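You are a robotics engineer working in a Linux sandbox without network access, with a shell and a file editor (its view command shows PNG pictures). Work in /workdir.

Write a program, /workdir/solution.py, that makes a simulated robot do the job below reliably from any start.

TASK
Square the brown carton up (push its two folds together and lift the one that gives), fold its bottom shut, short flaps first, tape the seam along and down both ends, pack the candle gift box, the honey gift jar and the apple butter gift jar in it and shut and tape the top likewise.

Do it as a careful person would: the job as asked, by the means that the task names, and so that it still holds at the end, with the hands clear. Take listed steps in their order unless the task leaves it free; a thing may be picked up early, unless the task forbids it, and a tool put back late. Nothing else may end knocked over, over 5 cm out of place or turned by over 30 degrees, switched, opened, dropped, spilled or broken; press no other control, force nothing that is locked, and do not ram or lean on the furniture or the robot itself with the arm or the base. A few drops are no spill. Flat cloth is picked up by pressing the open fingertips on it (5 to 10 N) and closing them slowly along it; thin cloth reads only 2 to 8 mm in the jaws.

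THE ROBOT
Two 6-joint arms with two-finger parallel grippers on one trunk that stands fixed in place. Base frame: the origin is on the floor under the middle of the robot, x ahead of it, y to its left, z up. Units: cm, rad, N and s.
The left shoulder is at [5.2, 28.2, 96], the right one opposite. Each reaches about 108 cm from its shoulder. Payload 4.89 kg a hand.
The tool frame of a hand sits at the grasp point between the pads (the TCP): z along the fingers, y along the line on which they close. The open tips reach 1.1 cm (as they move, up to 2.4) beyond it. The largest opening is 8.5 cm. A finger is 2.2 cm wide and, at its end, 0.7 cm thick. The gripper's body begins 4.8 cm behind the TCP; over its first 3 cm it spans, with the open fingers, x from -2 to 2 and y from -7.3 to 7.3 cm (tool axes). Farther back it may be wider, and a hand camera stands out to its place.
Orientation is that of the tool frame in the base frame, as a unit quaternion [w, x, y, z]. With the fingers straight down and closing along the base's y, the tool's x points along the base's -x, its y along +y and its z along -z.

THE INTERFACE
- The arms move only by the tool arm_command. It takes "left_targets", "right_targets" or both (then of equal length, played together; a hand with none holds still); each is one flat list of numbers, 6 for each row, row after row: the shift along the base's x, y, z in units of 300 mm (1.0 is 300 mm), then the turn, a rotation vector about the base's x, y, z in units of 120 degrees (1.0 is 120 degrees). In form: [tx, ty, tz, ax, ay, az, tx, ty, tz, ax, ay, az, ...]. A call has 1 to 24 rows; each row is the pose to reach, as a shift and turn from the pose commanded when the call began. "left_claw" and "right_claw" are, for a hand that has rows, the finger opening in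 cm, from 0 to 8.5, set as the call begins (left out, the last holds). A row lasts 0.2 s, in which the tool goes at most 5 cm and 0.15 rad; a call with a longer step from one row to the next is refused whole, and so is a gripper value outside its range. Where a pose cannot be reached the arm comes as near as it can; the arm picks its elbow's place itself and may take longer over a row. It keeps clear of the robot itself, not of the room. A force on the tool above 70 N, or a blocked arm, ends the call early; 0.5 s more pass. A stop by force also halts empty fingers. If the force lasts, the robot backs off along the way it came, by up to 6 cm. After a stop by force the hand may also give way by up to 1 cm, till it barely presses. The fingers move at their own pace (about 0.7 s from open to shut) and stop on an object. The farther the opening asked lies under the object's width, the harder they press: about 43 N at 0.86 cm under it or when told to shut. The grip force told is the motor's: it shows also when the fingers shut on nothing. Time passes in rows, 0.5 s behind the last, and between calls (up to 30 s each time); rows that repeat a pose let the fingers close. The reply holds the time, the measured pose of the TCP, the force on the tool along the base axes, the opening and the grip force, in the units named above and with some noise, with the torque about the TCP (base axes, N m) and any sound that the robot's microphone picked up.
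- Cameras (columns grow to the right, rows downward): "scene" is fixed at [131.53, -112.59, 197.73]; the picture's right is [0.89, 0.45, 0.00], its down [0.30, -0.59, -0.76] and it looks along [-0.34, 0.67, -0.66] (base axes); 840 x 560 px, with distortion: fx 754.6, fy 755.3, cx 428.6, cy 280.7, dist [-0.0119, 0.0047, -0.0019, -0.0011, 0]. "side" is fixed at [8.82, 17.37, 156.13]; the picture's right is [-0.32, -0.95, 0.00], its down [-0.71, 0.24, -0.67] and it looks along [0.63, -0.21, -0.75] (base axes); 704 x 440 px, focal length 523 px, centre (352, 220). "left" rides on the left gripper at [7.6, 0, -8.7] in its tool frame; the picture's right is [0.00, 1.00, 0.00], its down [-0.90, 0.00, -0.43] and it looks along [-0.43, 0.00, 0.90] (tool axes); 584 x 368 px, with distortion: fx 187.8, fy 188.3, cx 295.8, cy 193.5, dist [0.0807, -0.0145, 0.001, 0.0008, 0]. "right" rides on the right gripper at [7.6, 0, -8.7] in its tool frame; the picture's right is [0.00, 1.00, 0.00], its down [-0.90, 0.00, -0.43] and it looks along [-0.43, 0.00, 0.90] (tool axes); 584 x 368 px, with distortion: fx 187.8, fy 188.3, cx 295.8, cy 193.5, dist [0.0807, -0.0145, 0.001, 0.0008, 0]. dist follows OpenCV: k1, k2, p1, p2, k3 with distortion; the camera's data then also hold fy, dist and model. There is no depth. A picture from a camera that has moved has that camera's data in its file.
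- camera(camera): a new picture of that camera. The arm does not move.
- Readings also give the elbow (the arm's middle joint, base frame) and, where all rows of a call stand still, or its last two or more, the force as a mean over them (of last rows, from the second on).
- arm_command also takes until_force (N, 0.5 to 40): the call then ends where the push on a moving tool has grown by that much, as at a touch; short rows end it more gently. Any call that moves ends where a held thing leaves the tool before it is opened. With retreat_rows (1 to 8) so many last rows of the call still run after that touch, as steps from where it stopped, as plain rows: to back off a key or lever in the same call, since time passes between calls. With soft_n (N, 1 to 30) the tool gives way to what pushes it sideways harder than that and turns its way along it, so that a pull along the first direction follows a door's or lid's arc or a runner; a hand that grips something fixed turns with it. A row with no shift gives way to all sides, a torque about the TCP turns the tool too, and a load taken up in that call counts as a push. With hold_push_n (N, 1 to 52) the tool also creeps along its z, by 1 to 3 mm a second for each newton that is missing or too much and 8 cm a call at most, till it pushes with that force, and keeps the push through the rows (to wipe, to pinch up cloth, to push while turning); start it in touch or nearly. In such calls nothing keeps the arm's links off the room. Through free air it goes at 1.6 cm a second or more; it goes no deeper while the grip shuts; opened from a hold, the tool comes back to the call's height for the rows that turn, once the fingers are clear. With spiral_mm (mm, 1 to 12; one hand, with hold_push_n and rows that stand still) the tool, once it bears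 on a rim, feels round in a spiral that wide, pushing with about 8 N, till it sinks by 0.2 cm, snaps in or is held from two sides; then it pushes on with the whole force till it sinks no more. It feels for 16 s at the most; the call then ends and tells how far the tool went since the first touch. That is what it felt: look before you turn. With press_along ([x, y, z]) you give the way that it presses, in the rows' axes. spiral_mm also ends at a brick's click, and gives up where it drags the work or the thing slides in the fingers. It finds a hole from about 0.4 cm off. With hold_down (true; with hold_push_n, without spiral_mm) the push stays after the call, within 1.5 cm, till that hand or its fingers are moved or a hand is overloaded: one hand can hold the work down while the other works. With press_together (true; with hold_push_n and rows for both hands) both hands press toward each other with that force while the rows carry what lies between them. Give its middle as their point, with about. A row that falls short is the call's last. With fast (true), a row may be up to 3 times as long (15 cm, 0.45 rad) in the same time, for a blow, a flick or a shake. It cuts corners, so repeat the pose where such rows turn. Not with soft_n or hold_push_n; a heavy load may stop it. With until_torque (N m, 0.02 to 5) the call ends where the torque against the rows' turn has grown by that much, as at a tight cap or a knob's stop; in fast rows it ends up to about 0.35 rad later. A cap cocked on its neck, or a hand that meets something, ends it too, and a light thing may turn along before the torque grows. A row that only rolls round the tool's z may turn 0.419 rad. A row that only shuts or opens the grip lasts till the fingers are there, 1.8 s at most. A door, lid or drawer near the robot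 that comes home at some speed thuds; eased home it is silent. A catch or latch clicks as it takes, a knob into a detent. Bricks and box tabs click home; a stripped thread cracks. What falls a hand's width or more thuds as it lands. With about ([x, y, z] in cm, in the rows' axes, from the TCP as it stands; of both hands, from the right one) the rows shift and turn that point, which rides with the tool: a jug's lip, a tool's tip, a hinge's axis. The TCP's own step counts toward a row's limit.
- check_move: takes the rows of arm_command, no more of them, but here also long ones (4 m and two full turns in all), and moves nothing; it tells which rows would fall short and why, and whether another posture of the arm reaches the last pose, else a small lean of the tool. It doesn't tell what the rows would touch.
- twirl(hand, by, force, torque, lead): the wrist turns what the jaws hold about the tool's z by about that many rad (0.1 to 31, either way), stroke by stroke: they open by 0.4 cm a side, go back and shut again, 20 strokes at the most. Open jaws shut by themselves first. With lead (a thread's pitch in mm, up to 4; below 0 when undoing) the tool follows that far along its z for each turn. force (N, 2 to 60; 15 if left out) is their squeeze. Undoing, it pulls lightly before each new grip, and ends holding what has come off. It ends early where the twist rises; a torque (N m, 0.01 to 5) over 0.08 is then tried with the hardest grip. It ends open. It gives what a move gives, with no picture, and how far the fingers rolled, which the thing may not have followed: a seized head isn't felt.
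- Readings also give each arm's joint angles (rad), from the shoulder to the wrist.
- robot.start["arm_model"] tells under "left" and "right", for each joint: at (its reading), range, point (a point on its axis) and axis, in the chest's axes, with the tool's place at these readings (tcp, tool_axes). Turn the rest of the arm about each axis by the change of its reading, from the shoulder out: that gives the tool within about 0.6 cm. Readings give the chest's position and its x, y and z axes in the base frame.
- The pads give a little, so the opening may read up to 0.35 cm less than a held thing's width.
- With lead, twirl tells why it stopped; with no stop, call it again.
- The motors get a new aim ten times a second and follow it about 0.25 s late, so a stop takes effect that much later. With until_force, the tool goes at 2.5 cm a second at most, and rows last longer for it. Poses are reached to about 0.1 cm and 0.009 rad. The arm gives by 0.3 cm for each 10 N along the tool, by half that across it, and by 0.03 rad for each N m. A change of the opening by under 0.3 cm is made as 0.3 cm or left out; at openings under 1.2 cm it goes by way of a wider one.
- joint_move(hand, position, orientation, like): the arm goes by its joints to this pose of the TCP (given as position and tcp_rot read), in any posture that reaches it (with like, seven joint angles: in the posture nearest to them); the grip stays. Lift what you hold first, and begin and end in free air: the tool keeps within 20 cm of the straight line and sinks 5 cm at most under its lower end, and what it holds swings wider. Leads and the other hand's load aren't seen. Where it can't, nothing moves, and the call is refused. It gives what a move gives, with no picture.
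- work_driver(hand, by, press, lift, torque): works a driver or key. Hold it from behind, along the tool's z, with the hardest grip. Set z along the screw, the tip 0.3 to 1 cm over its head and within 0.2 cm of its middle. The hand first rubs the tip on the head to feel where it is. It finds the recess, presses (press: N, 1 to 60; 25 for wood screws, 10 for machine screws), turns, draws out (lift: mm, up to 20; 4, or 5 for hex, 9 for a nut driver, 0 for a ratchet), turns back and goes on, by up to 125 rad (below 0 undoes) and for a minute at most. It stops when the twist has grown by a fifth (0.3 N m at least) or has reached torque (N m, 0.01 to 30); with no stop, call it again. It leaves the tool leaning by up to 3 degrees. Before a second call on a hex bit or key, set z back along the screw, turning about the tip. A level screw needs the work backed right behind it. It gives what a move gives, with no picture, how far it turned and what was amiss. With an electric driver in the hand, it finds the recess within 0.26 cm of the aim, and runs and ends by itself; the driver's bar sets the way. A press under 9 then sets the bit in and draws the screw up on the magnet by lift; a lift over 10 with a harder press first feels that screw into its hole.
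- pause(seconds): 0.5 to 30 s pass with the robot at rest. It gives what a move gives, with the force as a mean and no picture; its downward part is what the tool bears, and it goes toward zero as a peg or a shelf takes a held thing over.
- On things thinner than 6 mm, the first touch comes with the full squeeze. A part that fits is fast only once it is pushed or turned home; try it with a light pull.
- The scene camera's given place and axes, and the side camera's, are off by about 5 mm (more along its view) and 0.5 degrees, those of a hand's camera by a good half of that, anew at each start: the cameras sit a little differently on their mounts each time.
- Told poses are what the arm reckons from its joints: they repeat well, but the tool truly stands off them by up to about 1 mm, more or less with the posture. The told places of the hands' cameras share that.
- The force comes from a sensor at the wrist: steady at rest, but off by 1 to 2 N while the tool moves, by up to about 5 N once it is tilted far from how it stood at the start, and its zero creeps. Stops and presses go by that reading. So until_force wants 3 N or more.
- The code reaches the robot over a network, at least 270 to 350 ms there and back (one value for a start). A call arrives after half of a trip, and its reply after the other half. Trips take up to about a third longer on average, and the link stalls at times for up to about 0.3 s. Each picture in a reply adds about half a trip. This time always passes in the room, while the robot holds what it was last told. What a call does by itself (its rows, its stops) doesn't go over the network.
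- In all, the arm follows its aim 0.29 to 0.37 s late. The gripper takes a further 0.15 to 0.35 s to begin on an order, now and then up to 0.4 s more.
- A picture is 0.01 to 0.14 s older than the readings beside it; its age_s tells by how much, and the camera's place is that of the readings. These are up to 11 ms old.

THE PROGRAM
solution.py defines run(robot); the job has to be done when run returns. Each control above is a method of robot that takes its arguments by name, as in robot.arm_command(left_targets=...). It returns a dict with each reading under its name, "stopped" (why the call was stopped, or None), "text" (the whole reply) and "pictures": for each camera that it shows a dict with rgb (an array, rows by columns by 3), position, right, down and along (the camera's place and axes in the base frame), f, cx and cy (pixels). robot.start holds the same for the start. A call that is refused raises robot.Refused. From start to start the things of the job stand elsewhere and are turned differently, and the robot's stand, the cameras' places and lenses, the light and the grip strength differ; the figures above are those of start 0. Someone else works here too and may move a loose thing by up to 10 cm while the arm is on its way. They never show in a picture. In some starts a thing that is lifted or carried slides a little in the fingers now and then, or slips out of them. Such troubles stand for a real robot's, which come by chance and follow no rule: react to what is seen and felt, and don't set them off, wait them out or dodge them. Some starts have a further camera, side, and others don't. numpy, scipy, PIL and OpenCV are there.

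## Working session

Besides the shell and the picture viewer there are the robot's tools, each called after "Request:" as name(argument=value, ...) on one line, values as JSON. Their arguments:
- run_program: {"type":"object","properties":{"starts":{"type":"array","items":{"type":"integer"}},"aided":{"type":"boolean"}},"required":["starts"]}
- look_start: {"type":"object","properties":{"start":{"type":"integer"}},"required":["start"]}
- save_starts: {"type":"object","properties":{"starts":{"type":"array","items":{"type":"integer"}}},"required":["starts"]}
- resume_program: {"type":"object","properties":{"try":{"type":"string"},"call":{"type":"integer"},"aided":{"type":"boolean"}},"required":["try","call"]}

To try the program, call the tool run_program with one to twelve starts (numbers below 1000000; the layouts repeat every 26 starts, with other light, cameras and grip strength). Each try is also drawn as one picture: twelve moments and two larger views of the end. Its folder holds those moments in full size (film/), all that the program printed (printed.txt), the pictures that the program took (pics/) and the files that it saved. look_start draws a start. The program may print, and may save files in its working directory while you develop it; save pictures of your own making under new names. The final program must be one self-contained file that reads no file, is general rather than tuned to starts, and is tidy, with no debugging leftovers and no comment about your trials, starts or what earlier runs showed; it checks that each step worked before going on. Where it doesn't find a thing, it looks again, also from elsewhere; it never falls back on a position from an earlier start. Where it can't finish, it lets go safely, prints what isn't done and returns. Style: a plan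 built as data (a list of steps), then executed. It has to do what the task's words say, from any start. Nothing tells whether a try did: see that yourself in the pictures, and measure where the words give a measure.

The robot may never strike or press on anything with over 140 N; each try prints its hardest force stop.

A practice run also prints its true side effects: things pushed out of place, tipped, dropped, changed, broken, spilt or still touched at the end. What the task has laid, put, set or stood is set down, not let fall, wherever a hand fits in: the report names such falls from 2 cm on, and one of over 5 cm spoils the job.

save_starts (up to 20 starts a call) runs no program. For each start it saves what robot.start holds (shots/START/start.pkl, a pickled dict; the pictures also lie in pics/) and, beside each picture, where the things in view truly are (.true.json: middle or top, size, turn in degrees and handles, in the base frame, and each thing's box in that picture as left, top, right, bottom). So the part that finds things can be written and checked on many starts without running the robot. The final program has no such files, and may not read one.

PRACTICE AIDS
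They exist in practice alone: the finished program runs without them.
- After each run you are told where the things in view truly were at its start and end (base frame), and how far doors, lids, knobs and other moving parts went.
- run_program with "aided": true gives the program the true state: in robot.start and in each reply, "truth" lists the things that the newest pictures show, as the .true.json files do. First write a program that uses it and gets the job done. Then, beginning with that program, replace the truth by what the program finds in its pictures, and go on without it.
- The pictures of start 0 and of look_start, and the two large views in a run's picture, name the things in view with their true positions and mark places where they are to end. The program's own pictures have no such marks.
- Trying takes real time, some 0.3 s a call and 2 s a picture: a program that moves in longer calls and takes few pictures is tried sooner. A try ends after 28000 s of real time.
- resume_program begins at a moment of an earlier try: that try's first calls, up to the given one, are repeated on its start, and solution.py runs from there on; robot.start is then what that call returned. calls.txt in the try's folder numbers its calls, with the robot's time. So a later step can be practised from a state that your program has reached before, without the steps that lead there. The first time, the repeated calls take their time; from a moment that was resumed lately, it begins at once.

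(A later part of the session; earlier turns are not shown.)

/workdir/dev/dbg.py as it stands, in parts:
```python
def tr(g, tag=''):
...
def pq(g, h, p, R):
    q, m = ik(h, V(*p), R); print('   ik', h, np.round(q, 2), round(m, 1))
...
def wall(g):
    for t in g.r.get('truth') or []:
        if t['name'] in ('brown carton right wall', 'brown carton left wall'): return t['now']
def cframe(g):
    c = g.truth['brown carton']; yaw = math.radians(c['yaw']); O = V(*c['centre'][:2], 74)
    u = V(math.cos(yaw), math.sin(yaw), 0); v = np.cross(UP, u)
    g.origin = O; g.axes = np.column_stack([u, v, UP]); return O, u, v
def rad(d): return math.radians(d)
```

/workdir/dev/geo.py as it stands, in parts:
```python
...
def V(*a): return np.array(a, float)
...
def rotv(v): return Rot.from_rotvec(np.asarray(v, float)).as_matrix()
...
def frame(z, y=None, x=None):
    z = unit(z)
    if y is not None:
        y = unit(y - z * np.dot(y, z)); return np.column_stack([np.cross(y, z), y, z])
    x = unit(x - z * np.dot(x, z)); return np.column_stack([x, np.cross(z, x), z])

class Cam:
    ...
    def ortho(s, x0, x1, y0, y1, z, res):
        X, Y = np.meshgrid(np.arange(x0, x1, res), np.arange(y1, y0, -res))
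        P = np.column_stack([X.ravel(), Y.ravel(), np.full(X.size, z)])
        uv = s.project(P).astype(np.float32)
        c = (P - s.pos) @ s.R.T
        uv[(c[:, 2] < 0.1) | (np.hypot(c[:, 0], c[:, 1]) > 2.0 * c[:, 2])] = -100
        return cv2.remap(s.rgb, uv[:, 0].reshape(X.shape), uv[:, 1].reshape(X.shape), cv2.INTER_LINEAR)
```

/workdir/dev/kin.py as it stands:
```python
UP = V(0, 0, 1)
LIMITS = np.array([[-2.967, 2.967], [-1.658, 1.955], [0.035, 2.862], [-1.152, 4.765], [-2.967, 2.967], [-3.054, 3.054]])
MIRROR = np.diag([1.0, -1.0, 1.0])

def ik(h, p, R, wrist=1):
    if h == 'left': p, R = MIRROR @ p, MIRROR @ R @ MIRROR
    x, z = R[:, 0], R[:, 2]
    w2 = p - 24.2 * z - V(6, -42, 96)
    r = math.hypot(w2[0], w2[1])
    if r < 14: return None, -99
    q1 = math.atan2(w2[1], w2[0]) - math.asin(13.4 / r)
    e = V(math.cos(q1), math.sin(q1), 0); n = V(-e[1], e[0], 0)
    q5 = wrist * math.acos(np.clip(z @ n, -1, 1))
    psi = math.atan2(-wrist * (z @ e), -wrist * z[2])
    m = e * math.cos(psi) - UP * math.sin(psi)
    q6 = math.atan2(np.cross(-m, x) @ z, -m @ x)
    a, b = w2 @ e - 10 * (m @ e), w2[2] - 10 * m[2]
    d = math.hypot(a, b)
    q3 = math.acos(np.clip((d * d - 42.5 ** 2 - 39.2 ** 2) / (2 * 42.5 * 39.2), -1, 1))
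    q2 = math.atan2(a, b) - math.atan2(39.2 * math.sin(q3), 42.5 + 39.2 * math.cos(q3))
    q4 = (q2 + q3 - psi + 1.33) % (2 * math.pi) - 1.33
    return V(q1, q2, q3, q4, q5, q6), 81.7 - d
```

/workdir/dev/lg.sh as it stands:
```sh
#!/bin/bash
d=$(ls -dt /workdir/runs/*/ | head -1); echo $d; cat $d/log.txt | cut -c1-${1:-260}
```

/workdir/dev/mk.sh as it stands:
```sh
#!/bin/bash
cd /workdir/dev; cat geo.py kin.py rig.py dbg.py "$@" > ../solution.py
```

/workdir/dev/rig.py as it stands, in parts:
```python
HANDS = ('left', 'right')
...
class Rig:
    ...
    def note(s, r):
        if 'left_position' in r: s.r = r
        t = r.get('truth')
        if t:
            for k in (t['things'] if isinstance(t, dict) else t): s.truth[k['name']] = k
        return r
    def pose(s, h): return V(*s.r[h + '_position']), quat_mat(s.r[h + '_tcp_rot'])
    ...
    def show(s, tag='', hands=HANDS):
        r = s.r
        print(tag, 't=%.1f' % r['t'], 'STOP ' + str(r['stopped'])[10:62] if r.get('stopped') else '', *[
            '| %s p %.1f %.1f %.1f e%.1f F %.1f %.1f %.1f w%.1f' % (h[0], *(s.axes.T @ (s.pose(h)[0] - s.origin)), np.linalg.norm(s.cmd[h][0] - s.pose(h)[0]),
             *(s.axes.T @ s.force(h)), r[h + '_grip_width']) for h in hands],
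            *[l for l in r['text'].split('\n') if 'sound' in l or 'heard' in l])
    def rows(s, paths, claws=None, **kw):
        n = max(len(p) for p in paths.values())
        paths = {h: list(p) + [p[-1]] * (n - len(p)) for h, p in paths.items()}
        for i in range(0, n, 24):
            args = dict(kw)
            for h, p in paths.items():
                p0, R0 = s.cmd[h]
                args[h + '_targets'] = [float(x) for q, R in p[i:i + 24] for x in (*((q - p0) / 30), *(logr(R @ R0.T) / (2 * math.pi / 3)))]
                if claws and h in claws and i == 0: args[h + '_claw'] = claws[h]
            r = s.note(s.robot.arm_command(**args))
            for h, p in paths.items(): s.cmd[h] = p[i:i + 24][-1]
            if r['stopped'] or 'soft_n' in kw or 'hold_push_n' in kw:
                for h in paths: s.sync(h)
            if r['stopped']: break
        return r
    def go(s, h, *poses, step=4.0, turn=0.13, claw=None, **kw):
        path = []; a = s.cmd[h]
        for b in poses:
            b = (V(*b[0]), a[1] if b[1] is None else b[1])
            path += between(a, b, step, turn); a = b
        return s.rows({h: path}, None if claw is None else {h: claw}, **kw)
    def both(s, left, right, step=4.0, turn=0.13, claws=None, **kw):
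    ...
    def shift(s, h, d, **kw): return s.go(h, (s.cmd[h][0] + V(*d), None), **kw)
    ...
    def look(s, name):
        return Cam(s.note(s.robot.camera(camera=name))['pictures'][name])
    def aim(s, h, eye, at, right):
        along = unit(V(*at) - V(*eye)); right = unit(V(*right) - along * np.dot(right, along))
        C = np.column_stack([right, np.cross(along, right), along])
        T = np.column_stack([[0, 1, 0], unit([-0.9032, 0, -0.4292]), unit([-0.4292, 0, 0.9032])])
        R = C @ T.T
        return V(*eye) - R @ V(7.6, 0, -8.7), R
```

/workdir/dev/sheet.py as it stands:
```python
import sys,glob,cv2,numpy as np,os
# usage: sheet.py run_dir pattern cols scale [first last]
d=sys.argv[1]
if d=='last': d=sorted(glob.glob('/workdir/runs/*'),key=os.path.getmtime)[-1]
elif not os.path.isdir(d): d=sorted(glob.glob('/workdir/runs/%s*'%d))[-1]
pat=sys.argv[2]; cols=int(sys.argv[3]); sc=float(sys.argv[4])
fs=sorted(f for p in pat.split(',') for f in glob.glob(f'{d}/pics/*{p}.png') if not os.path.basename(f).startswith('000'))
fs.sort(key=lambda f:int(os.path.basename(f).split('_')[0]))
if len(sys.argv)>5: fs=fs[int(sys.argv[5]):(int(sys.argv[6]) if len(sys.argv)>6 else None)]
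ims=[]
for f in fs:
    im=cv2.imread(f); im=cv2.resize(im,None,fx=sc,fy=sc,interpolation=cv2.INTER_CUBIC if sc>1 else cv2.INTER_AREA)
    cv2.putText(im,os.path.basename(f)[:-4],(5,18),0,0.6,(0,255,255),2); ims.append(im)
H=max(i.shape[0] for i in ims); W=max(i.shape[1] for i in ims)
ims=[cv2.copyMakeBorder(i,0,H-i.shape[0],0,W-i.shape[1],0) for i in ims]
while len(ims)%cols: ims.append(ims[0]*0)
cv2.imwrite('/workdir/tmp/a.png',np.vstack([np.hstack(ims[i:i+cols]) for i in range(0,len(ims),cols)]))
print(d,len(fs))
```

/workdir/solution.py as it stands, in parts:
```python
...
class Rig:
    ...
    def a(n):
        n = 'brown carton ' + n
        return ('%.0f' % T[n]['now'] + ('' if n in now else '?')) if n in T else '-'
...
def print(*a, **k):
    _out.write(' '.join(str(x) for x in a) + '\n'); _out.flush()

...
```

View /workdir/tmp/a.png

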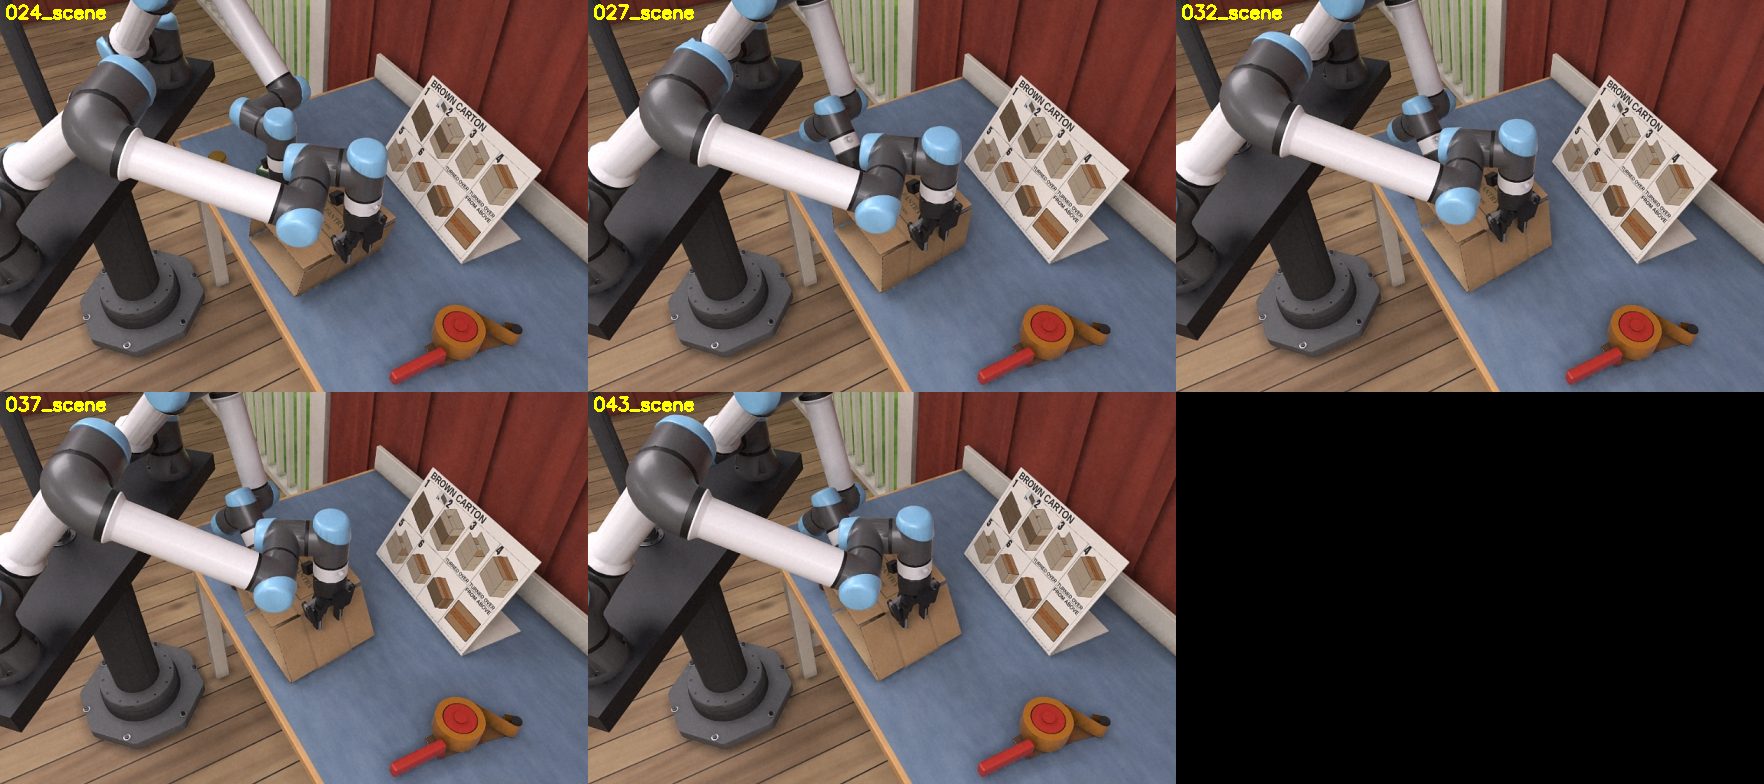

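```bash
cd /workdir/dev
cat > gunlist.py <<'EOF'
from geo import *
import pickle
out={}
for s in range(26):
    d=pickle.load(open(f'../shots/{s}/start.pkl','rb'))
    best=None
    for cn in ('scene','side','right'):
        c=Cam(d['pictures'][cn]); res=0.25
        o=c.ortho(20,150,-110,-15,78.8,res)
        hsv=cv2.cvtColor(o,cv2.COLOR_RGB2HSV).astype(int)
        m=(((hsv[...,0]<6)|(hsv[...,0]>172))&(hsv[...,1]>140)&(hsv[...,2]>80)).astype(np.uint8)
        m=cv2.morphologyEx(m,cv2.MORPH_OPEN,np.ones((3,3)))
        n,lab,st,ce=cv2.connectedComponentsWithStats(m)
        disc=[];bar=[]
        for i in range(1,n):
            A=st[i,4]*res*res
            pts=np.argwhere(lab==i)[:,::-1]*res*V(1,-1)+V(20,-15)
            ev,evec=np.linalg.eigh(np.cov(pts.T)); L,W=np.sqrt(ev[1]*12),np.sqrt(ev[0]*12)
            if 33<A<55 and L<7.5 and W>5.5: disc.append(pts.mean(0))
            if 10<L<17 and W<6: bar.append((pts.mean(0),evec[:,1]))
        for dc in disc:
            for bc,ax in bar:
                if 10<np.linalg.norm(dc-bc)<16:
                    ax=ax*np.sign(ax@(dc-bc)); b=V(-ax[1],ax[0])
                    best=best or (cn,dc-12.7*ax-2.9*b,math.degrees(math.atan2(ax[1],ax[0])))
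            if s not in out: out[s]=dc
    if best: print(s,best[0],np.round(best[1],1),round(best[2]),'dist',round(np.linalg.norm(best[1]-V(6,-42)),1))
    else: print(s,'disc only',out.get(s))
EOF
python3 gunlist.py
```

```text
0 scene [101.9 -41.7] 56 dist 95.9
1 scene [106.8 -52.5] 51 dist 101.3
2 disc only [115.67223065 -42.75720789]
3 disc only [110.9296748  -40.82317073]
4 side [ 35.2 -90.1] 7 dist 56.2
5 scene [110.4 -33.1] 26 dist 104.8
6 side [110.4 -37.2] 68 dist 104.5
7 scene [115.4 -45.9] 33 dist 109.5
8 disc only [109.67884036 -37.61031627]
9 side [116.3 -42.3] 71 dist 110.3
10 side [112.7 -45.1] 59 dist 106.7
11 scene [ 98.7 -37.8] 42 dist 92.8
12 side [103.3 -50.5] 50 dist 97.7
13 side [ 39.8 -96.9] 23 dist 64.5
14 side [105.2 -35.9] 74 dist 99.4
15 disc only [108.77013109 -32.99157303]
16 scene [ 96. -36.] 59 dist 90.2
17 side [111.1 -36.2] 48 dist 105.2
18 scene [101.4 -37.5] 43 dist 95.5
19 side [114.2 -35.8] 75 dist 108.3
20 disc only [108.06380597 -45.44552239]
21 disc only [111.80546995 -28.29776579]
22 side [102.4 -48.2] 57 dist 96.6
23 scene [ 96.4 -42. ] 51 dist 90.4
24 side [114.4 -37.5] 61 dist 108.5
25 disc only [121.2673454  -28.29751131]
```

```bash
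cd /workdir/dev; cat > e3.py <<'EOF'
def run(robot):
    g = Rig(robot)
    p, R = g.aim('right', (88, -38, 108), (112, -36, 76), (0, 1, 0))
    pq(g, 'right', p, R)
    g.go('right', (p, R)); g.show()
    g.look('right')
    print(g.truth.get('red tape gun'))
EOF
./mk.sh e3.py
```

```text
(no output)
```

Request:
run_program(starts=[9,19], aided=true)

```text
start 9: the program ran to its end; ended at 3 s after 2 calls; force stops 0; side effects: none; picture: runs/009_start9/film.png
truly, at the start (base frame, cm): brown carton middle [70.9, -8.2, 74.2], turned -29.0 degrees; candle gift box middle [86.1, 10.3, 75.6], turned -159.0 degrees; brown carton inside top [68.5, -12.6, 81.8], turned -29.0 degrees; honey gift jar middle [64.2, 12.8, 77.0], turned -163.0 degrees; apple butter gift jar middle [54.4, 17.3, 77.0], turned -157.0 degrees; brown carton back bottom flap middle [79.5, -23.6, 75.1], turned to 0.0 degrees (shut 90.0, open 0.0); brown carton front bottom flap middle [66.4, -16.5, 74.2], turned to 0.0 degrees (shut 90.0, open 0.0); brown carton left bottom flap middle [63.5, -14.4, 74.8], turned to 0.0 degrees (shut 90.0, open 0.0); brown carton right bottom flap middle [82.8, -25.0, 74.4], turned to -0.0 degrees (shut 90.0, open 0.0); brown carton left top flap middle [72.1, 1.4, 74.8], turned to 0.0 degrees (shut 90.0, open 0.0); brown carton front top flap middle [75.4, 0.0, 74.2], turned to 0.0 degrees (shut 90.0, open 0.0); brown carton back wall middle [84.0, -15.4, 75.1], turned to 178.0 degrees (shut 90.0, open 0.0); brown carton left wall middle [67.8, -6.5, 74.8], turned to 2.0 degrees (shut 90.0, open 0.0); brown carton right wall middle [87.1, -17.1, 74.4], turned to 2.0 degrees (shut 90.0, open 0.0)
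truly, at the end (base frame, cm): brown carton middle [70.9, -8.2, 74.2], turned -29.0 degrees; candle gift box middle [86.1, 10.3, 75.6], turned -159.0 degrees; brown carton inside top [68.5, -12.6, 81.8], turned -29.0 degrees; honey gift jar middle [64.2, 12.8, 77.0], turned -163.0 degrees; apple butter gift jar middle [54.4, 17.3, 77.0], turned -157.0 degrees; red tape gun middle [117.5, -33.1, 76.9], turned 70.0 degrees; brown carton right bottom flap middle [82.8, -25.0, 74.4], turned to -0.0 degrees (shut 90.0, open 0.0); brown carton back bottom flap middle [79.5, -23.6, 75.1], turned to 0.0 degrees (shut 90.0, open 0.0); brown carton right wall middle [87.1, -17.1, 74.4], turned to 2.0 degrees (shut 90.0, open 0.0); brown carton back wall middle [84.0, -15.4, 75.1], turned to 178.0 degrees (shut 90.0, open 0.0); brown carton left top flap middle [72.1, 1.4, 74.8], turned to 0.0 degrees (shut 90.0, open 0.0); brown carton back top flap middle [88.5, -7.2, 75.1], turned to 0.0 degrees (shut 90.0, open 0.0); brown carton front top flap middle [75.4, 0.0, 74.2], turned to 0.0 degrees (shut 90.0, open 0.0); brown carton left wall middle [67.8, -6.5, 74.8], turned to 2.0 degrees (shut 90.0, open 0.0)
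truly, parts that move: brown carton back bottom flap turns from 90 (shut) to 0 (open) degrees: 0 at the start, 0 to 0 on the way, 0 at the end; brown carton front bottom flap turns from 90 (shut) to 0 (open) degrees: 0 at the start, 0 to 0 on the way, 0 at the end; brown carton left bottom flap turns from 90 (shut) to 0 (open) degrees: 0 at the start, 0 to 0 on the way, 0 at the end; brown carton right bottom flap turns from 90 (shut) to 0 (open) degrees: -0 at the start, -0 to -0 on the way, -0 at the end; brown carton left top flap turns from 90 (shut) to 0 (open) degrees: 0 at the start, 0 to 0 on the way, 0 at the end; brown carton front top flap turns from 90 (shut) to 0 (open) degrees: 0 at the start, 0 to 0 on the way, 0 at the end; brown carton back wall turns from 90 (shut) to 0 (open) degrees: 178 at the start, 178 to 178 on the way, 178 at the end; brown carton left wall turns from 90 (shut) to 0 (open) degrees: 2 at the start, 2 to 2 on the way, 2 at the end

start 19: the program ran to its end; ended at 3 s after 2 calls; force stops 0; side effects: none; picture: runs/009_start19/film.png
truly, at the start (base frame, cm): brown carton middle [74.1, -10.8, 74.2], turned -8.0 degrees; candle gift box middle [65.9, 26.8, 75.6], turned -51.0 degrees; brown carton inside top [73.5, -15.7, 81.8], turned -8.0 degrees; honey gift jar middle [62.3, 5.5, 77.0], turned 119.0 degrees; apple butter gift jar middle [50.5, 13.0, 77.0], turned -155.0 degrees; brown carton left bottom flap middle [69.5, -19.3, 74.8], turned to 0.0 degrees (shut 90.0, open 0.0); brown carton front bottom flap middle [72.9, -20.1, 74.2], turned to 0.0 degrees (shut 90.0, open 0.0); brown carton left wall middle [70.6, -10.4, 74.8], turned to 2.0 degrees (shut 90.0, open 0.0); brown carton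 back bottom flap middle [87.7, -22.1, 75.1], turned to 0.0 degrees (shut 90.0, open 0.0); brown carton right bottom flap middle [91.3, -22.2, 74.4], turned to -0.0 degrees (shut 90.0, open 0.0); brown carton back wall middle [89.0, -12.8, 75.1], turned to 178.0 degrees (shut 90.0, open 0.0); brown carton left top flap middle [71.8, -1.4, 74.8], turned to 0.0 degrees (shut 90.0, open 0.0); brown carton front top flap middle [75.4, -1.5, 74.2], turned to 0.0 degrees (shut 90.0, open 0.0); leaflet middle [96.2, 19.6, 87.3], turned -44.0 degrees; brown carton back top flap middle [90.2, -3.5, 75.1], turned to 0.0 degrees (shut 90.0, open 0.0)
truly, at the end (base frame, cm): brown carton middle [74.1, -10.8, 74.2], turned -8.0 degrees; candle gift box middle [65.9, 26.8, 75.6], turned -51.0 degrees; brown carton inside top [73.5, -15.7, 81.8], turned -8.0 degrees; honey gift jar middle [62.3, 5.5, 77.0], turned 119.0 degrees; apple butter gift jar middle [50.5, 13.0, 77.0], turned -155.0 degrees; brown carton right bottom flap middle [91.3, -22.2, 74.4], turned to -0.0 degrees (shut 90.0, open 0.0); brown carton back bottom flap middle [87.7, -22.1, 75.1], turned to 0.0 degrees (shut 90.0, open 0.0); red tape gun middle [115.4, -26.5, 76.9], turned 76.0 degrees; brown carton back wall middle [89.0, -12.8, 75.1], turned to 178.0 degrees (shut 90.0, open 0.0); leaflet middle [96.2, 19.6, 87.3], turned -44.0 degrees; brown carton left top flap middle [71.8, -1.4, 74.8], turned to 0.0 degrees (shut 90.0, open 0.0); brown carton front bottom flap middle [72.9, -20.1, 74.2], turned to 0.0 degrees (shut 90.0, open 0.0); brown carton front top flap middle [75.4, -1.5, 74.2], turned to 0.0 degrees (shut 90.0, open 0.0); brown carton left bottom flap middle [69.5, -19.3, 74.8], turned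 to 0.0 degrees (shut 90.0, open 0.0); brown carton back top flap middle [90.2, -3.5, 75.1], turned to 0.0 degrees (shut 90.0, open 0.0)
truly, parts that move: brown carton left bottom flap turns from 90 (shut) to 0 (open) degrees: 0 at the start, 0 to 0 on the way, 0 at the end; brown carton front bottom flap turns from 90 (shut) to 0 (open) degrees: 0 at the start, 0 to 0 on the way, 0 at the end; brown carton left wall turns from 90 (shut) to 0 (open) degrees: 2 at the start, 2 to 2 on the way, 2 at the end; brown carton back bottom flap turns from 90 (shut) to 0 (open) degrees: 0 at the start, 0 to 0 on the way, 0 at the end; brown carton right bottom flap turns from 90 (shut) to 0 (open) degrees: -0 at the start, -0 to -0 on the way, -0 at the end; brown carton back wall turns from 90 (shut) to 0 (open) degrees: 178 at the start, 178 to 178 on the way, 178 at the end; brown carton left top flap turns from 90 (shut) to 0 (open) degrees: 0 at the start, 0 to 0 on the way, 0 at the end; brown carton front top flap turns from 90 (shut) to 0 (open) degrees: 0 at the start, 0 to 0 on the way, 0 at the end
```

```bash
cd /workdir/runs; tail -n 3 $(ls -dt */ | head -2 | sed 's/$/log.txt/')
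```

```text
==> 009_start19/log.txt <==
   ik right [-0.12  1.05  0.39  1.62  1.5  -0.13] 1.5
 t=2.6  | l p 62.5 25.5 101.0 e0.0 F 0.6 -0.1 -0.3 w8.5 | r p 97.2 -37.5 101.0 e0.1 F 0.7 0.2 -0.2 w8.5
{'name': 'red tape gun', 'centre': [115.4, -26.5, 76.9], 'size': [30.7, 12.5, 5.8], 'yaw': 76.0, 'tilt': 0, 'foot_top_z': [74.0, 79.8], 'handles': [[114.8, -36.0, 76.9]]}

==> 009_start9/log.txt <==
   ik right [-0.12  1.05  0.39  1.62  1.5  -0.13] 1.5
 t=2.8  | l p 59.0 19.1 108.1 e0.0 F -0.2 0.2 -0.4 w8.5 | r p 97.2 -37.4 100.9 e0.1 F 0.6 -0.6 -0.5 w8.5
{'name': 'red tape gun', 'centre': [117.5, -33.1, 76.9], 'size': [30.7, 12.5, 5.8], 'yaw': 70.0, 'tilt': 0, 'foot_top_z': [74.0, 79.8], 'handles': [[115.9, -42.5, 76.9]]}
```

```bash
cd /workdir/dev
cat > st.py <<'EOF'
def tip_reach(w): return float(np.interp(w, [0, 3, 5, 7, 8.5], [2.4, 2.3, 2.05, 1.6, 1.1]))
def fold_pose(O, u, th, pen=0.0, depth=2.0):
    t = rad(th)
    if th <= 90: a, z = 11 + 15 * math.cos(t) + 0.35 * math.sin(t), 0.35 + 15 * math.sin(t) - depth
    else: a, z = 11 + (15 - depth) * math.cos(t) + 0.35 * math.sin(t), 0.35 + (15 - depth) * math.sin(t) - 0.35 * math.cos(t)
    return O + u * (a + 1.1 - pen) + UP * (z + 2.05)
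def square1(g):
    O, u, v = cframe(g)
    R0 = frame(-UP, x=-u)
    pL = O + u * -13.0 + UP * 3.2; pR = O + u * 28.3 + UP * 3.2
    g.both([(pL + UP * 8, R0), (pL, R0)], [(pR + UP * 8, R0), (pR, R0)], claws={'left': 5, 'right': 5})
    for h in HANDS:
        g.shift(h, (0, 0, -3), step=0.3, until_force=4); g.shift(h, (0, 0, 0.05))
    g.shift('right', -u * 4, step=0.25, until_force=8); g.show('met')
    pl, pr = g.pose('left')[0], g.pose('right')[0]
    O = pl + u * 12.1; O[2] = 74; g.origin = O
    g.both([(pl + u * 1.4, R0)], [(pr - u * 1.65, R0)], step=0.2); g.show(wall(g))
    L = []; Rr = []
    for th, pen, depth, lp in ((5, 1.65, 1.0, 1.4), (10, 1.6, 1.0, 1.4), (20, 1.0, 1.0, 0.8), (30, 0.5, 1.3, 0.4), (45, 0.3, 1.8, 0.2), (60, 0.1, 2, 0.0)):
        L.append((pl + u * lp, R0)); Rr.append((fold_pose(O, u, th, pen, depth), R0))
    g.both(L, Rr, step=0.6); g.show(wall(g)); tr(g)
    b = rad(30); RL = rotv(-v * b) @ R0
    pl2 = O + u * -11.45 + UP * (0.25 + 2.2 * math.sin(b)) - RL @ V(-1.1, 0, 2.05)
    g.go('left', (pl2, RL), step=1, turn=0.06); g.show(wall(g)); tr(g)
    g.go('right', *[(fold_pose(O, u, a), R0) for a in (70, 80, 90, 100)], step=1.3); g.show(wall(g)); tr(g)
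    g.go('right', *[(fold_pose(O, u, a, -0.3), R0) for a in (85, 70, 55, 40, 30)], step=2); g.show(wall(g)); tr(g)
def square2(g):
    O, u, v = cframe(g)
    R0 = frame(-UP, x=-u)
    b = rad(45); RL = frame(v * math.sin(b) - UP * math.cos(b), x=-v)
    p = O + u * 0 + v * -11.3 + UP * 0.35 - RL @ V(1.1, 0, 2.3)
    pq(g, 'left', p, RL)
    g.go('left', (g.cmd['left'][0] - u * 3 + UP * 12, None), (p - v * 8 + UP * 14 - u * 8, RL), (p - v * 5 + UP * 1.5, RL), (p + UP * 1.2, RL), claw=3); g.show('at flap')
    g.shift('left', (0, 0, -3), step=0.3, until_force=4); g.shift('left', (0, 0, -0.4)); g.show('pin'); tr(g)
    g.look('scene')
    for k, hold in enumerate((0, 10, 0)):
        g.go('right', *[(fold_pose(O, u, a), R0) for a in range(45 if k == 0 else 65, 136, 10)], step=1.5); g.show(wall(g)); tr(g)
        if k == 0: g.look('scene')
        if hold: g.note(g.robot.pause(seconds=hold)); g.show()
        g.go('right', *[(fold_pose(O, u, a, -0.3), R0) for a in range(125, 54, -10)], step=2); g.show(wall(g))
    g.note(g.robot.pause(seconds=20)); tr(g)
EOF
cat > e2.py <<'EOF'
def run(robot):
    g = Rig(robot); square1(g); square2(g)
EOF
./mk.sh st.py e2.py
```

```text
(no output)
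```

Request:
run_program(starts=[18], aided=true)

```text
start 18: the program ran to its end; ended at 99 s after 25 calls; force stops 0; side effects: none; picture: runs/010_start18/film.png
truly, at the start (base frame, cm): brown carton middle [72.0, -9.8, 74.2], turned -39.0 degrees; candle gift box middle [52.3, 15.0, 75.6], turned 80.0 degrees; brown carton inside top [68.8, -13.6, 81.8], turned -39.0 degrees; honey gift jar middle [37.5, 8.6, 77.0], turned 74.0 degrees; apple butter gift jar middle [46.7, 2.0, 77.0], turned -151.0 degrees; brown carton left bottom flap middle [63.6, -14.5, 74.8], turned to 0.0 degrees (shut 90.0, open 0.0); brown carton front bottom flap middle [66.0, -17.0, 74.2], turned to 0.0 degrees (shut 90.0, open 0.0); brown carton left top flap middle [75.0, -0.6, 74.8], turned to 0.0 degrees (shut 90.0, open 0.0); brown carton back bottom flap middle [77.6, -26.5, 75.1], turned to 0.0 degrees (shut 90.0, open 0.0); brown carton front top flap middle [77.9, -2.5, 74.2], turned to 0.0 degrees (shut 90.0, open 0.0); brown carton left wall middle [69.3, -7.5, 74.8], turned to 2.0 degrees (shut 90.0, open 0.0); brown carton right bottom flap middle [80.6, -28.5, 74.4], turned to -0.0 degrees (shut 90.0, open 0.0); leaflet middle [102.3, 16.4, 87.3], turned -49.0 degrees
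truly, at the end (base frame, cm): brown carton middle [67.6, -6.6, 74.2], turned -39.0 degrees; candle gift box middle [52.3, 15.0, 75.6], turned 80.0 degrees; brown carton inside top [64.5, -10.5, 81.8], turned -39.0 degrees; honey gift jar middle [37.5, 8.6, 77.0], turned 74.0 degrees; apple butter gift jar middle [46.7, 2.0, 77.0], turned -151.0 degrees; brown carton left bottom flap middle [58.0, -10.4, 79.0], turned to 0.0 degrees (shut 90.0, open 0.0); brown carton right wall middle [81.0, -17.3, 78.7], turned to 36.7 degrees (shut 90.0, open 0.0); brown carton left wall middle [63.7, -3.4, 79.0], turned to 36.7 degrees (shut 90.0, open 0.0); brown carton back wall middle [77.0, -14.1, 83.5], turned to 143.3 degrees (shut 90.0, open 0.0); brown carton right top flap middle [86.6, -10.3, 78.7], turned to -0.0 degrees (shut 90.0, open 0.0); brown carton right bottom flap middle [75.4, -24.3, 78.7], turned to -0.0 degrees (shut 90.0, open 0.0); brown carton front bottom flap middle [61.8, -13.9, 74.2], turned to 0.0 degrees (shut 90.0, open 0.0); brown carton back top flap middle [82.9, -6.8, 83.5], turned to 0.0 degrees (shut 90.0, open 0.0); brown carton back bottom flap middle [71.1, -21.4, 83.5], turned to 0.0 degrees (shut 90.0, open 0.0); brown carton left top flap middle [69.3, 3.6, 79.0], turned to 0.0 degrees (shut 90.0, open 0.0); brown carton front top flap middle [73.5, 0.7, 74.2], turned to 0.0 degrees (shut 90.0, open 0.0)
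truly, parts that move: brown carton left bottom flap turns from 90 (shut) to 0 (open) degrees: 0 at the start, 0 to 0 on the way, 0 at the end; brown carton front bottom flap turns from 90 (shut) to 0 (open) degrees: 0 at the start, 0 to 0 on the way, 0 at the end; brown carton left top flap turns from 90 (shut) to 0 (open) degrees: 0 at the start, 0 to 0 on the way, 0 at the end; brown carton back bottom flap turns from 90 (shut) to 0 (open) degrees: 0 at the start, 0 to 0 on the way, 0 at the end; brown carton front top flap turns from 90 (shut) to 0 (open) degrees: 0 at the start, 0 to 0 on the way, 0 at the end; brown carton left wall turns from 90 (shut) to 0 (open) degrees: 2 at the start, 2 to 100.3 on the way, 36.7 at the end; brown carton right bottom flap turns from 90 (shut) to 0 (open) degrees: -0 at the start, -0 to -0 on the way, -0 at the end; brown carton right wall turns from 90 (shut) to 0 (open) degrees: 2 at the start, 2 to 100.3 on the way, 36.7 at the end
```

```bash
cd /workdir/dev; ./lg.sh; python3 sheet.py last scene 3 0.7
```

```text
/workdir/runs/010_start18/
met t=13.7 STOP  row 12 (right hand): the force on the tool changed  | l p -13.2 -0.1 2.1 e0.2 F -0.5 0.3 0.3 w5.0 | r p 26.1 -0.1 2.2 e0.0 F 0.9 0.2 -0.6 w5.0
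3.9 t=16.4  | l p -12.0 0.0 2.1 e1.3 F -40.3 0.3 12.6 w5.0 | r p 27.1 -0.3 2.7 e1.7 F 42.1 0.5 0.8 w5.0
60.6 t=23.4  | l p -12.3 -0.0 2.0 e0.2 F -0.8 -0.3 2.9 w5.0 | r p 19.9 0.1 13.4 e0.1 F 3.0 -0.0 -0.1 w5.0
   T  wall 60.6 bot 0 -0 0 0 top 0 -0 0 0 c [71.1, -9.3, 74.2] -39.0 0 
59.5 t=26.2  | l p -13.6 0.0 2.5 e0.2 F -0.2 -0.3 -2.3 w5.0 | r p 19.8 0.1 13.3 e0.1 F 2.3 -0.1 -0.5 w5.0
   T  wall 59.5 bot 0 -0 0 0 top 0 -0 0 0 c [70.6, -8.9, 74.9] -39.0 2 
100.3 t=29.1  | l p -13.7 0.0 2.5 e0.2 F -1.8 -0.5 -2.6 w5.0 | r p 10.3 0.1 15.2 e0.1 F 4.0 0.1 0.2 w5.0
   T  wall 100.3 bot 0 -0 0 0 top 0 -0 0 0 c [70.6, -8.9, 74.8] -39.0 3 
40.3 t=32.0  | l p -13.6 -0.0 2.5 e0.2 F 1.9 -0.6 -1.5 w5.0 | r p 25.5 0.0 7.9 e0.0 F 0.0 -0.2 0.2 w5.0
   T  wall 40.3 bot 0 -0 0 0 top 0 -0 0 0 c [70.7, -9.0, 74.6] -39.0 2 
   ik left [0.86 1.22 0.74 1.79 2.34 1.82] 5.5
at flap t=35.2  | l p -12.1 -10.2 15.6 e16.9 F 1.7 0.2 0.1 w3.0 | r p 26.0 0.2 7.9 e0.1 F 0.4 -0.5 0.1 w5.0
pin t=39.4  | l p -12.1 -10.2 12.2 e16.9 F 2.2 -0.0 0.3 w3.0 | r p 26.0 0.2 7.9 e0.1 F 0.2 -0.4 0.1 w5.0
   T  wall 39.8 bot 0 -0 0 0 top 0 -0 0? 0 c [70.6, -8.9, 74.2] -39.0 0 
36.7 t=45.1  | l p -12.1 -10.2 12.3 e16.9 F 2.1 0.1 0.2 w3.0 | r p 3.1 0.0 11.8 e0.1 F 0.6 -0.1 -0.1 w5.0
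   T  wall 36.7 bot 0 -0 0 0 top 0 -0 0 0 c [67.6, -6.6, 74.2] -39.0 0 
36.7 t=49.8  | l p -12.1 -10.2 12.3 e16.9 F 2.2 0.3 0.4 w3.0 | r p 21.3 0.1 12.7 e0.1 F -0.2 0.5 0.0 w5.0
36.7 t=54.0  | l p -12.1 -10.2 12.3 e16.9 F 2.0 0.2 0.3 w3.0 | r p 3.1 0.1 11.8 e0.1 F 0.7 0.2 0.0 w5.0
   T  wall 36.7 bot 0 -0 0 0 top 0 -0 0 0 c [67.6, -6.6, 74.2] -39.0 0 
 t=64.9  | l p -12.1 -10.2 12.3 e16.9 F 2.2 0.3 0.4 w3.0 | r p 3.1 0.1 11.8 e0.1 F 0.6 0.2 0.2 w5.0
36.7 t=69.0  | l p -12.1 -10.2 12.3 e16.9 F 2.3 0.3 0.3 w3.0 | r p 21.3 0.1 12.7 e0.1 F -0.4 0.0 -0.3 w5.0
36.7 t=73.2  | l p -12.1 -10.2 12.3 e16.9 F 2.0 0.3 0.3 w3.0 | r p 3.1 0.1 11.8 e0.1 F 0.2 -0.4 -0.1 w5.0
   T  wall 36.7 bot 0 -0 0 0 top 0 -0 0 0 c [67.6, -6.6, 74.2] -39.0 0 
36.7 t=77.4  | l p -12.1 -10.2 12.3 e16.9 F 2.2 0.3 0.2 w3.0 | r p 21.3 0.1 12.7 e0.1 F -0.2 -0.3 0.0 w5.0
   T  wall 36.7 bot 0 -0 0 0 top 0 -0 0 0 c [67.6, -6.6, 74.2] -39.0 0 
/workdir/runs/010_start18 2
```

```bash
cd /workdir/dev; python3 - <<'EOF'
s=open('rig.py').read()
s=s.replace("""            if r['stopped'] or 'soft_n'""","""            extra = [l for l in r['text'].split('\\n') if not l.startswith(('t:', 'left_', 'right_', 'chest', 'stopped in')) and 'joints allow' not in l]
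            if extra: print('   !!', extra)
            if r['stopped'] or 'soft_n'""")
s=s.replace("""],
            *[l for l in r['text'].split('\\n') if 'sound' in l or 'heard' in l])""","])")
open('rig.py','w').write(s)
s=open('st.py').read()
s=s.replace("""    b = rad(45); RL = frame(v * math.sin(b) - UP * math.cos(b), x=-v)
    p = O + u * 0 + v * -11.3 + UP * 0.35 - RL @ V(1.1, 0, 2.3)""","""    RL = frame(0.35 * u - 0.57 * v - 0.74 * UP, x=v - u * 0.8)
    p = O + u * -3 + v * 11.3 + UP * 0.35 - RL @ V(1.1, 0, 2.3)""")
s=s.replace("(p - v * 8 + UP * 14 - u * 8, RL), (p - v * 5 + UP * 1.5, RL), (p + UP * 1.2, RL), claw=3)","(p + v * 6 + UP * 14 - u * 8, RL), (p + v * 5 + UP * 1.5, RL), (p + UP * 1.2, RL), claw=0.5)")
open('st.py','w').write(s)
EOF
cat ../runs/010_start18/calls.txt | sed -n 8,15p
cat > e2.py <<'EOF'
def run(robot):
    g = Rig(robot); square2(g)
EOF
./mk.sh st.py e2.py
```

```text
8 22.3 s arm_command
9 23.4 s arm_command
10 26.2 s arm_command
11 29.1 s arm_command
12 32.0 s arm_command
13 35.2 s arm_command
14 38.2 s arm_command
15 39.4 s arm_command
```

Request:
resume_program(try="010_start18", call=12, aided=true)

```text
start 18: the program ran to its end; ended at 99 s after 13 calls; force stops 0; side effects: none; picture: runs/011_start18/film.png
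truly, at the start (base frame, cm): brown carton middle [72.0, -9.8, 74.2], turned -39.0 degrees; candle gift box middle [52.3, 15.0, 75.6], turned 80.0 degrees; brown carton inside top [68.8, -13.6, 81.8], turned -39.0 degrees; honey gift jar middle [37.5, 8.6, 77.0], turned 74.0 degrees; apple butter gift jar middle [46.7, 2.0, 77.0], turned -151.0 degrees; brown carton left bottom flap middle [63.6, -14.5, 74.8], turned to 0.0 degrees (shut 90.0, open 0.0); brown carton front bottom flap middle [66.0, -17.0, 74.2], turned to 0.0 degrees (shut 90.0, open 0.0); brown carton left top flap middle [75.0, -0.6, 74.8], turned to 0.0 degrees (shut 90.0, open 0.0); brown carton back bottom flap middle [77.6, -26.5, 75.1], turned to 0.0 degrees (shut 90.0, open 0.0); brown carton front top flap middle [77.9, -2.5, 74.2], turned to 0.0 degrees (shut 90.0, open 0.0); brown carton left wall middle [69.3, -7.5, 74.8], turned to 2.0 degrees (shut 90.0, open 0.0); brown carton right bottom flap middle [80.6, -28.5, 74.4], turned to -0.0 degrees (shut 90.0, open 0.0); leaflet middle [102.3, 16.4, 87.3], turned -49.0 degrees
truly, at the end (base frame, cm): brown carton middle [58.4, -10.2, 74.2], turned -30.0 degrees; candle gift box middle [52.3, 15.0, 75.6], turned 80.0 degrees; brown carton inside top [55.9, -14.5, 81.8], turned -30.0 degrees; honey gift jar middle [37.5, 8.6, 77.0], turned 74.0 degrees; apple butter gift jar middle [46.7, 2.0, 77.0], turned -151.0 degrees; brown carton back top flap middle [73.4, -8.1, 83.5], turned to 0.1 degrees (shut 90.0, open 0.0); brown carton right top flap middle [77.7, -11.0, 78.7], turned to -0.0 degrees (shut 90.0, open 0.0); brown carton front top flap middle [63.1, -2.0, 74.2], turned to 0.8 degrees (shut 90.0, open 0.0); brown carton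 right wall middle [73.2, -18.8, 78.7], turned to 36.8 degrees (shut 90.0, open 0.0); brown carton left top flap middle [58.5, 0.2, 79.0], turned to 1.1 degrees (shut 90.0, open 0.0); brown carton back wall middle [68.7, -16.2, 83.6], turned to 143.2 degrees (shut 90.0, open 0.0); brown carton right bottom flap middle [68.6, -26.5, 78.7], turned to -0.1 degrees (shut 90.0, open 0.0); brown carton back bottom flap middle [64.0, -24.3, 83.5], turned to 0.4 degrees (shut 90.0, open 0.0); brown carton left wall middle [53.9, -7.6, 79.0], turned to 36.8 degrees (shut 90.0, open 0.0); red tape gun middle [107.5, -30.2, 76.9], turned 43.0 degrees; leaflet middle [102.3, 16.4, 87.3], turned -49.0 degrees
truly, parts that move: brown carton left bottom flap turns from 90 (shut) to 0 (open) degrees: 0 at the start, 0 to 0.1 on the way, 0.1 at the end; brown carton front bottom flap turns from 90 (shut) to 0 (open) degrees: 0 at the start, 0 to 1.2 on the way, 1.2 at the end; brown carton left top flap turns from 90 (shut) to 0 (open) degrees: 0 at the start, 0 to 1.1 on the way, 1.1 at the end; brown carton back bottom flap turns from 90 (shut) to 0 (open) degrees: 0 at the start, 0 to 0.4 on the way, 0.4 at the end; brown carton front top flap turns from 90 (shut) to 0 (open) degrees: 0 at the start, 0 to 0.8 on the way, 0.8 at the end; brown carton left wall turns from 90 (shut) to 0 (open) degrees: 2 at the start, 2 to 100.3 on the way, 36.8 at the end; brown carton right bottom flap turns from 90 (shut) to 0 (open) degrees: -0 at the start, -0.1 to -0 on the way, -0.1 at the end; brown carton right wall turns from 90 (shut) to 0 (open) degrees: 2 at the start, 2 to 100.3 on the way, 36.8 at the end
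```

```bash
cd /workdir/dev; ./lg.sh; python3 sheet.py last scene 3 0.7
```

```text
/workdir/runs/011_start18/
   ik left [ 0.14  0.96  1.33  2.29  0.84 -1.39] 17.3
at flap t=36.6  | l p -3.2 12.1 4.0 e0.1 F 0.4 1.2 -3.1 w0.4 | r p 26.0 0.2 7.8 e0.0 F 0.3 0.1 -0.5 w5.0
pin t=39.9  | l p -3.2 12.1 2.8 e0.3 F 0.2 0.9 4.2 w0.4 | r p 26.0 0.2 7.9 e0.0 F 0.3 0.3 -0.2 w5.0
   T  wall 37.1 bot 0 -0 0? 0 top 0 -0 -0 0 c [70.1, -10.2, 74.2] -36.0 0 
   !! ['heard: thud']
36.9 t=45.6  | l p -3.2 12.1 2.6 e0.1 F 0.9 0.8 0.1 w0.4 | r p 3.1 -0.0 11.8 e0.1 F 0.0 0.0 -0.2 w5.0
   T  wall 36.9 bot 0 -0 1 0 top 1 -0 1 0 c [58.4, -10.2, 74.2] -30.0 0 
36.9 t=50.3  | l p -3.2 12.1 2.6 e0.1 F 0.1 1.3 0.6 w0.4 | r p 21.2 0.0 12.7 e0.1 F -0.3 0.1 0.5 w5.0
36.8 t=54.5  | l p -3.2 12.1 2.6 e0.1 F 1.0 0.8 0.1 w0.4 | r p 3.1 0.0 11.8 e0.1 F 0.7 0.4 -0.2 w5.0
   T  wall 36.8 bot 0 -0 1 0 top 1 -0 1 0 c [58.4, -10.2, 74.2] -30.0 0 
 t=65.4  | l p -3.2 12.1 2.6 e0.1 F 0.5 1.2 0.5 w0.4 | r p 3.1 0.0 11.9 e0.0 F 0.7 0.3 0.0 w5.0
36.8 t=69.6  | l p -3.2 12.1 2.6 e0.1 F -0.0 1.0 0.8 w0.4 | r p 21.2 0.0 12.7 e0.1 F 0.0 0.3 -0.7 w5.0
36.8 t=73.8  | l p -3.2 12.1 2.6 e0.1 F 0.7 1.0 0.3 w0.4 | r p 3.1 0.0 11.9 e0.1 F 0.6 0.1 -0.2 w5.0
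   T  wall 36.8 bot 0 -0 1 0 top 1 -0 1 0 c [58.4, -10.2, 74.2] -30.0 0 
36.8 t=78.0  | l p -3.2 12.1 2.6 e0.1 F 0.4 1.0 0.7 w0.4 | r p 21.2 -0.0 12.7 e0.1 F -0.3 0.1 0.1 w5.0
   T  wall 36.8 bot 0? -0 1? 0 top 1 -0 1 0 c [58.4, -10.2, 74.2] -30.0 0 
/workdir/runs/011_start18 2
```

```bash
cd /workdir/dev; cat > st.py <<'EOF'
def tip_reach(w): return float(np.interp(w, [0, 3, 5, 7, 8.5], [2.4, 2.3, 2.05, 1.6, 1.1]))
def fold_pose(O, u, th, pen=0.0, depth=1.5, lean=0):
    t = rad(th); l = rad(lean); v = np.cross(UP, u)
    R = rotv(-v * l) @ frame(-UP, x=u)
    n = u * math.cos(l) + UP * math.sin(l)
    c = O + u * (11 + 15 * math.cos(t)) + UP * (0.35 + 15 * math.sin(t))
    c = c + n * (0.35 * max(math.cos(l - t + math.pi / 2), math.sin(l)) - pen)
    return c - R @ V(-1.1, 0, 2.05 - depth), R
def square1(g):
    O, u, v = cframe(g)
    R0 = frame(-UP, x=-u); R1 = frame(-UP, x=u)
    pL = O + u * -13.0 + UP * 3.2; pR = O + u * 28.3 + UP * 3.2
    g.both([(pL + UP * 8, R0), (pL, R0)], [(pR + UP * 8, R1), (pR, R1)], claws={'left': 5, 'right': 5})
    for h in HANDS:
        g.shift(h, (0, 0, -3), step=0.3, until_force=4); g.shift(h, (0, 0, 0.05))
    g.shift('right', -u * 4, step=0.25, until_force=8); g.show('met')
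    pl, pr = g.pose('left')[0], g.pose('right')[0]
    O = pl + u * 12.1; O[2] = 74; g.origin = O
    g.both([(pl + u * 1.4, R0)], [(pr - u * 1.65, R1)], step=0.2); g.show(wall(g))
    L = []; Rr = []
    for th, pen, depth, lp in ((5, 1.65, 1.0, 1.4), (10, 1.6, 1.0, 1.4), (20, 1.0, 1.0, 0.8), (30, 0.5, 1.3, 0.4), (45, 0.3, 1.6, 0.2), (60, 0.1, 1.6, 0.0)):
        L.append((pl + u * lp, R0)); Rr.append(fold_pose(O, u, th, pen, depth))
    g.both(L, Rr, step=0.6); g.show(wall(g)); tr(g)
    b = rad(38); RL = rotv(-v * b) @ R0
    pl2 = O + u * -11.5 + UP * (0.25 + 2.2 * math.sin(b)) - RL @ V(-1.1, 0, 2.05)
    g.go('left', (pl - u * 0.5, R0), (pl2 - u * 0.5, RL), (pl2, RL), step=1, turn=0.08); g.show(wall(g)); tr(g)
    lean = lambda th: float(np.interp(th, [60, 85, 105, 115, 135], [0, 25, 45, 55, 55]))
    for a in (70, 85, 105, 115, 135): pq(g, 'right', *fold_pose(O, u, a, 0, 1.6, lean(a)))
    g.go('right', *[fold_pose(O, u, a, 0.1, 1.6, lean(a)) for a in range(65, 106, 5)], step=1.3); g.show(wall(g)); tr(g)
    g.look('scene')
    g.both([(pl2 - u * 6 + UP * 3, RL), (pl2 - u * 14 + UP * 12, RL)], [fold_pose(O, u, a, 0.2, 1.6, lean(a)) for a in (108, 112)], step=2); g.show(wall(g)); tr(g)
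    for k, hold in enumerate((0, 10, 0)):
        g.go('right', *[fold_pose(O, u, a, 0.2, 1.6, lean(a)) for a in range(115, 136, 5)], step=1.0); g.show(wall(g)); tr(g)
        if k == 0: g.look('scene')
        if hold: g.note(g.robot.pause(seconds=hold)); g.show()
        g.go('right', *[fold_pose(O, u, a, 0.2, 1.6, lean(a)) for a in range(130, 109, -5)], step=1.0); g.show(wall(g))
    g.go('right', *[fold_pose(O, u, a, 0.0 if a > 95 else -0.2, 1.6, lean(a)) for a in range(105, 59, -5)], step=1.3); g.show(wall(g)); tr(g)
    g.note(g.robot.pause(seconds=10)); tr(g)
EOF
cat > e2.py <<'EOF'
def run(robot):
    g = Rig(robot); square1(g)
EOF
./mk.sh st.py e2.py
```

```text
(no output)
```

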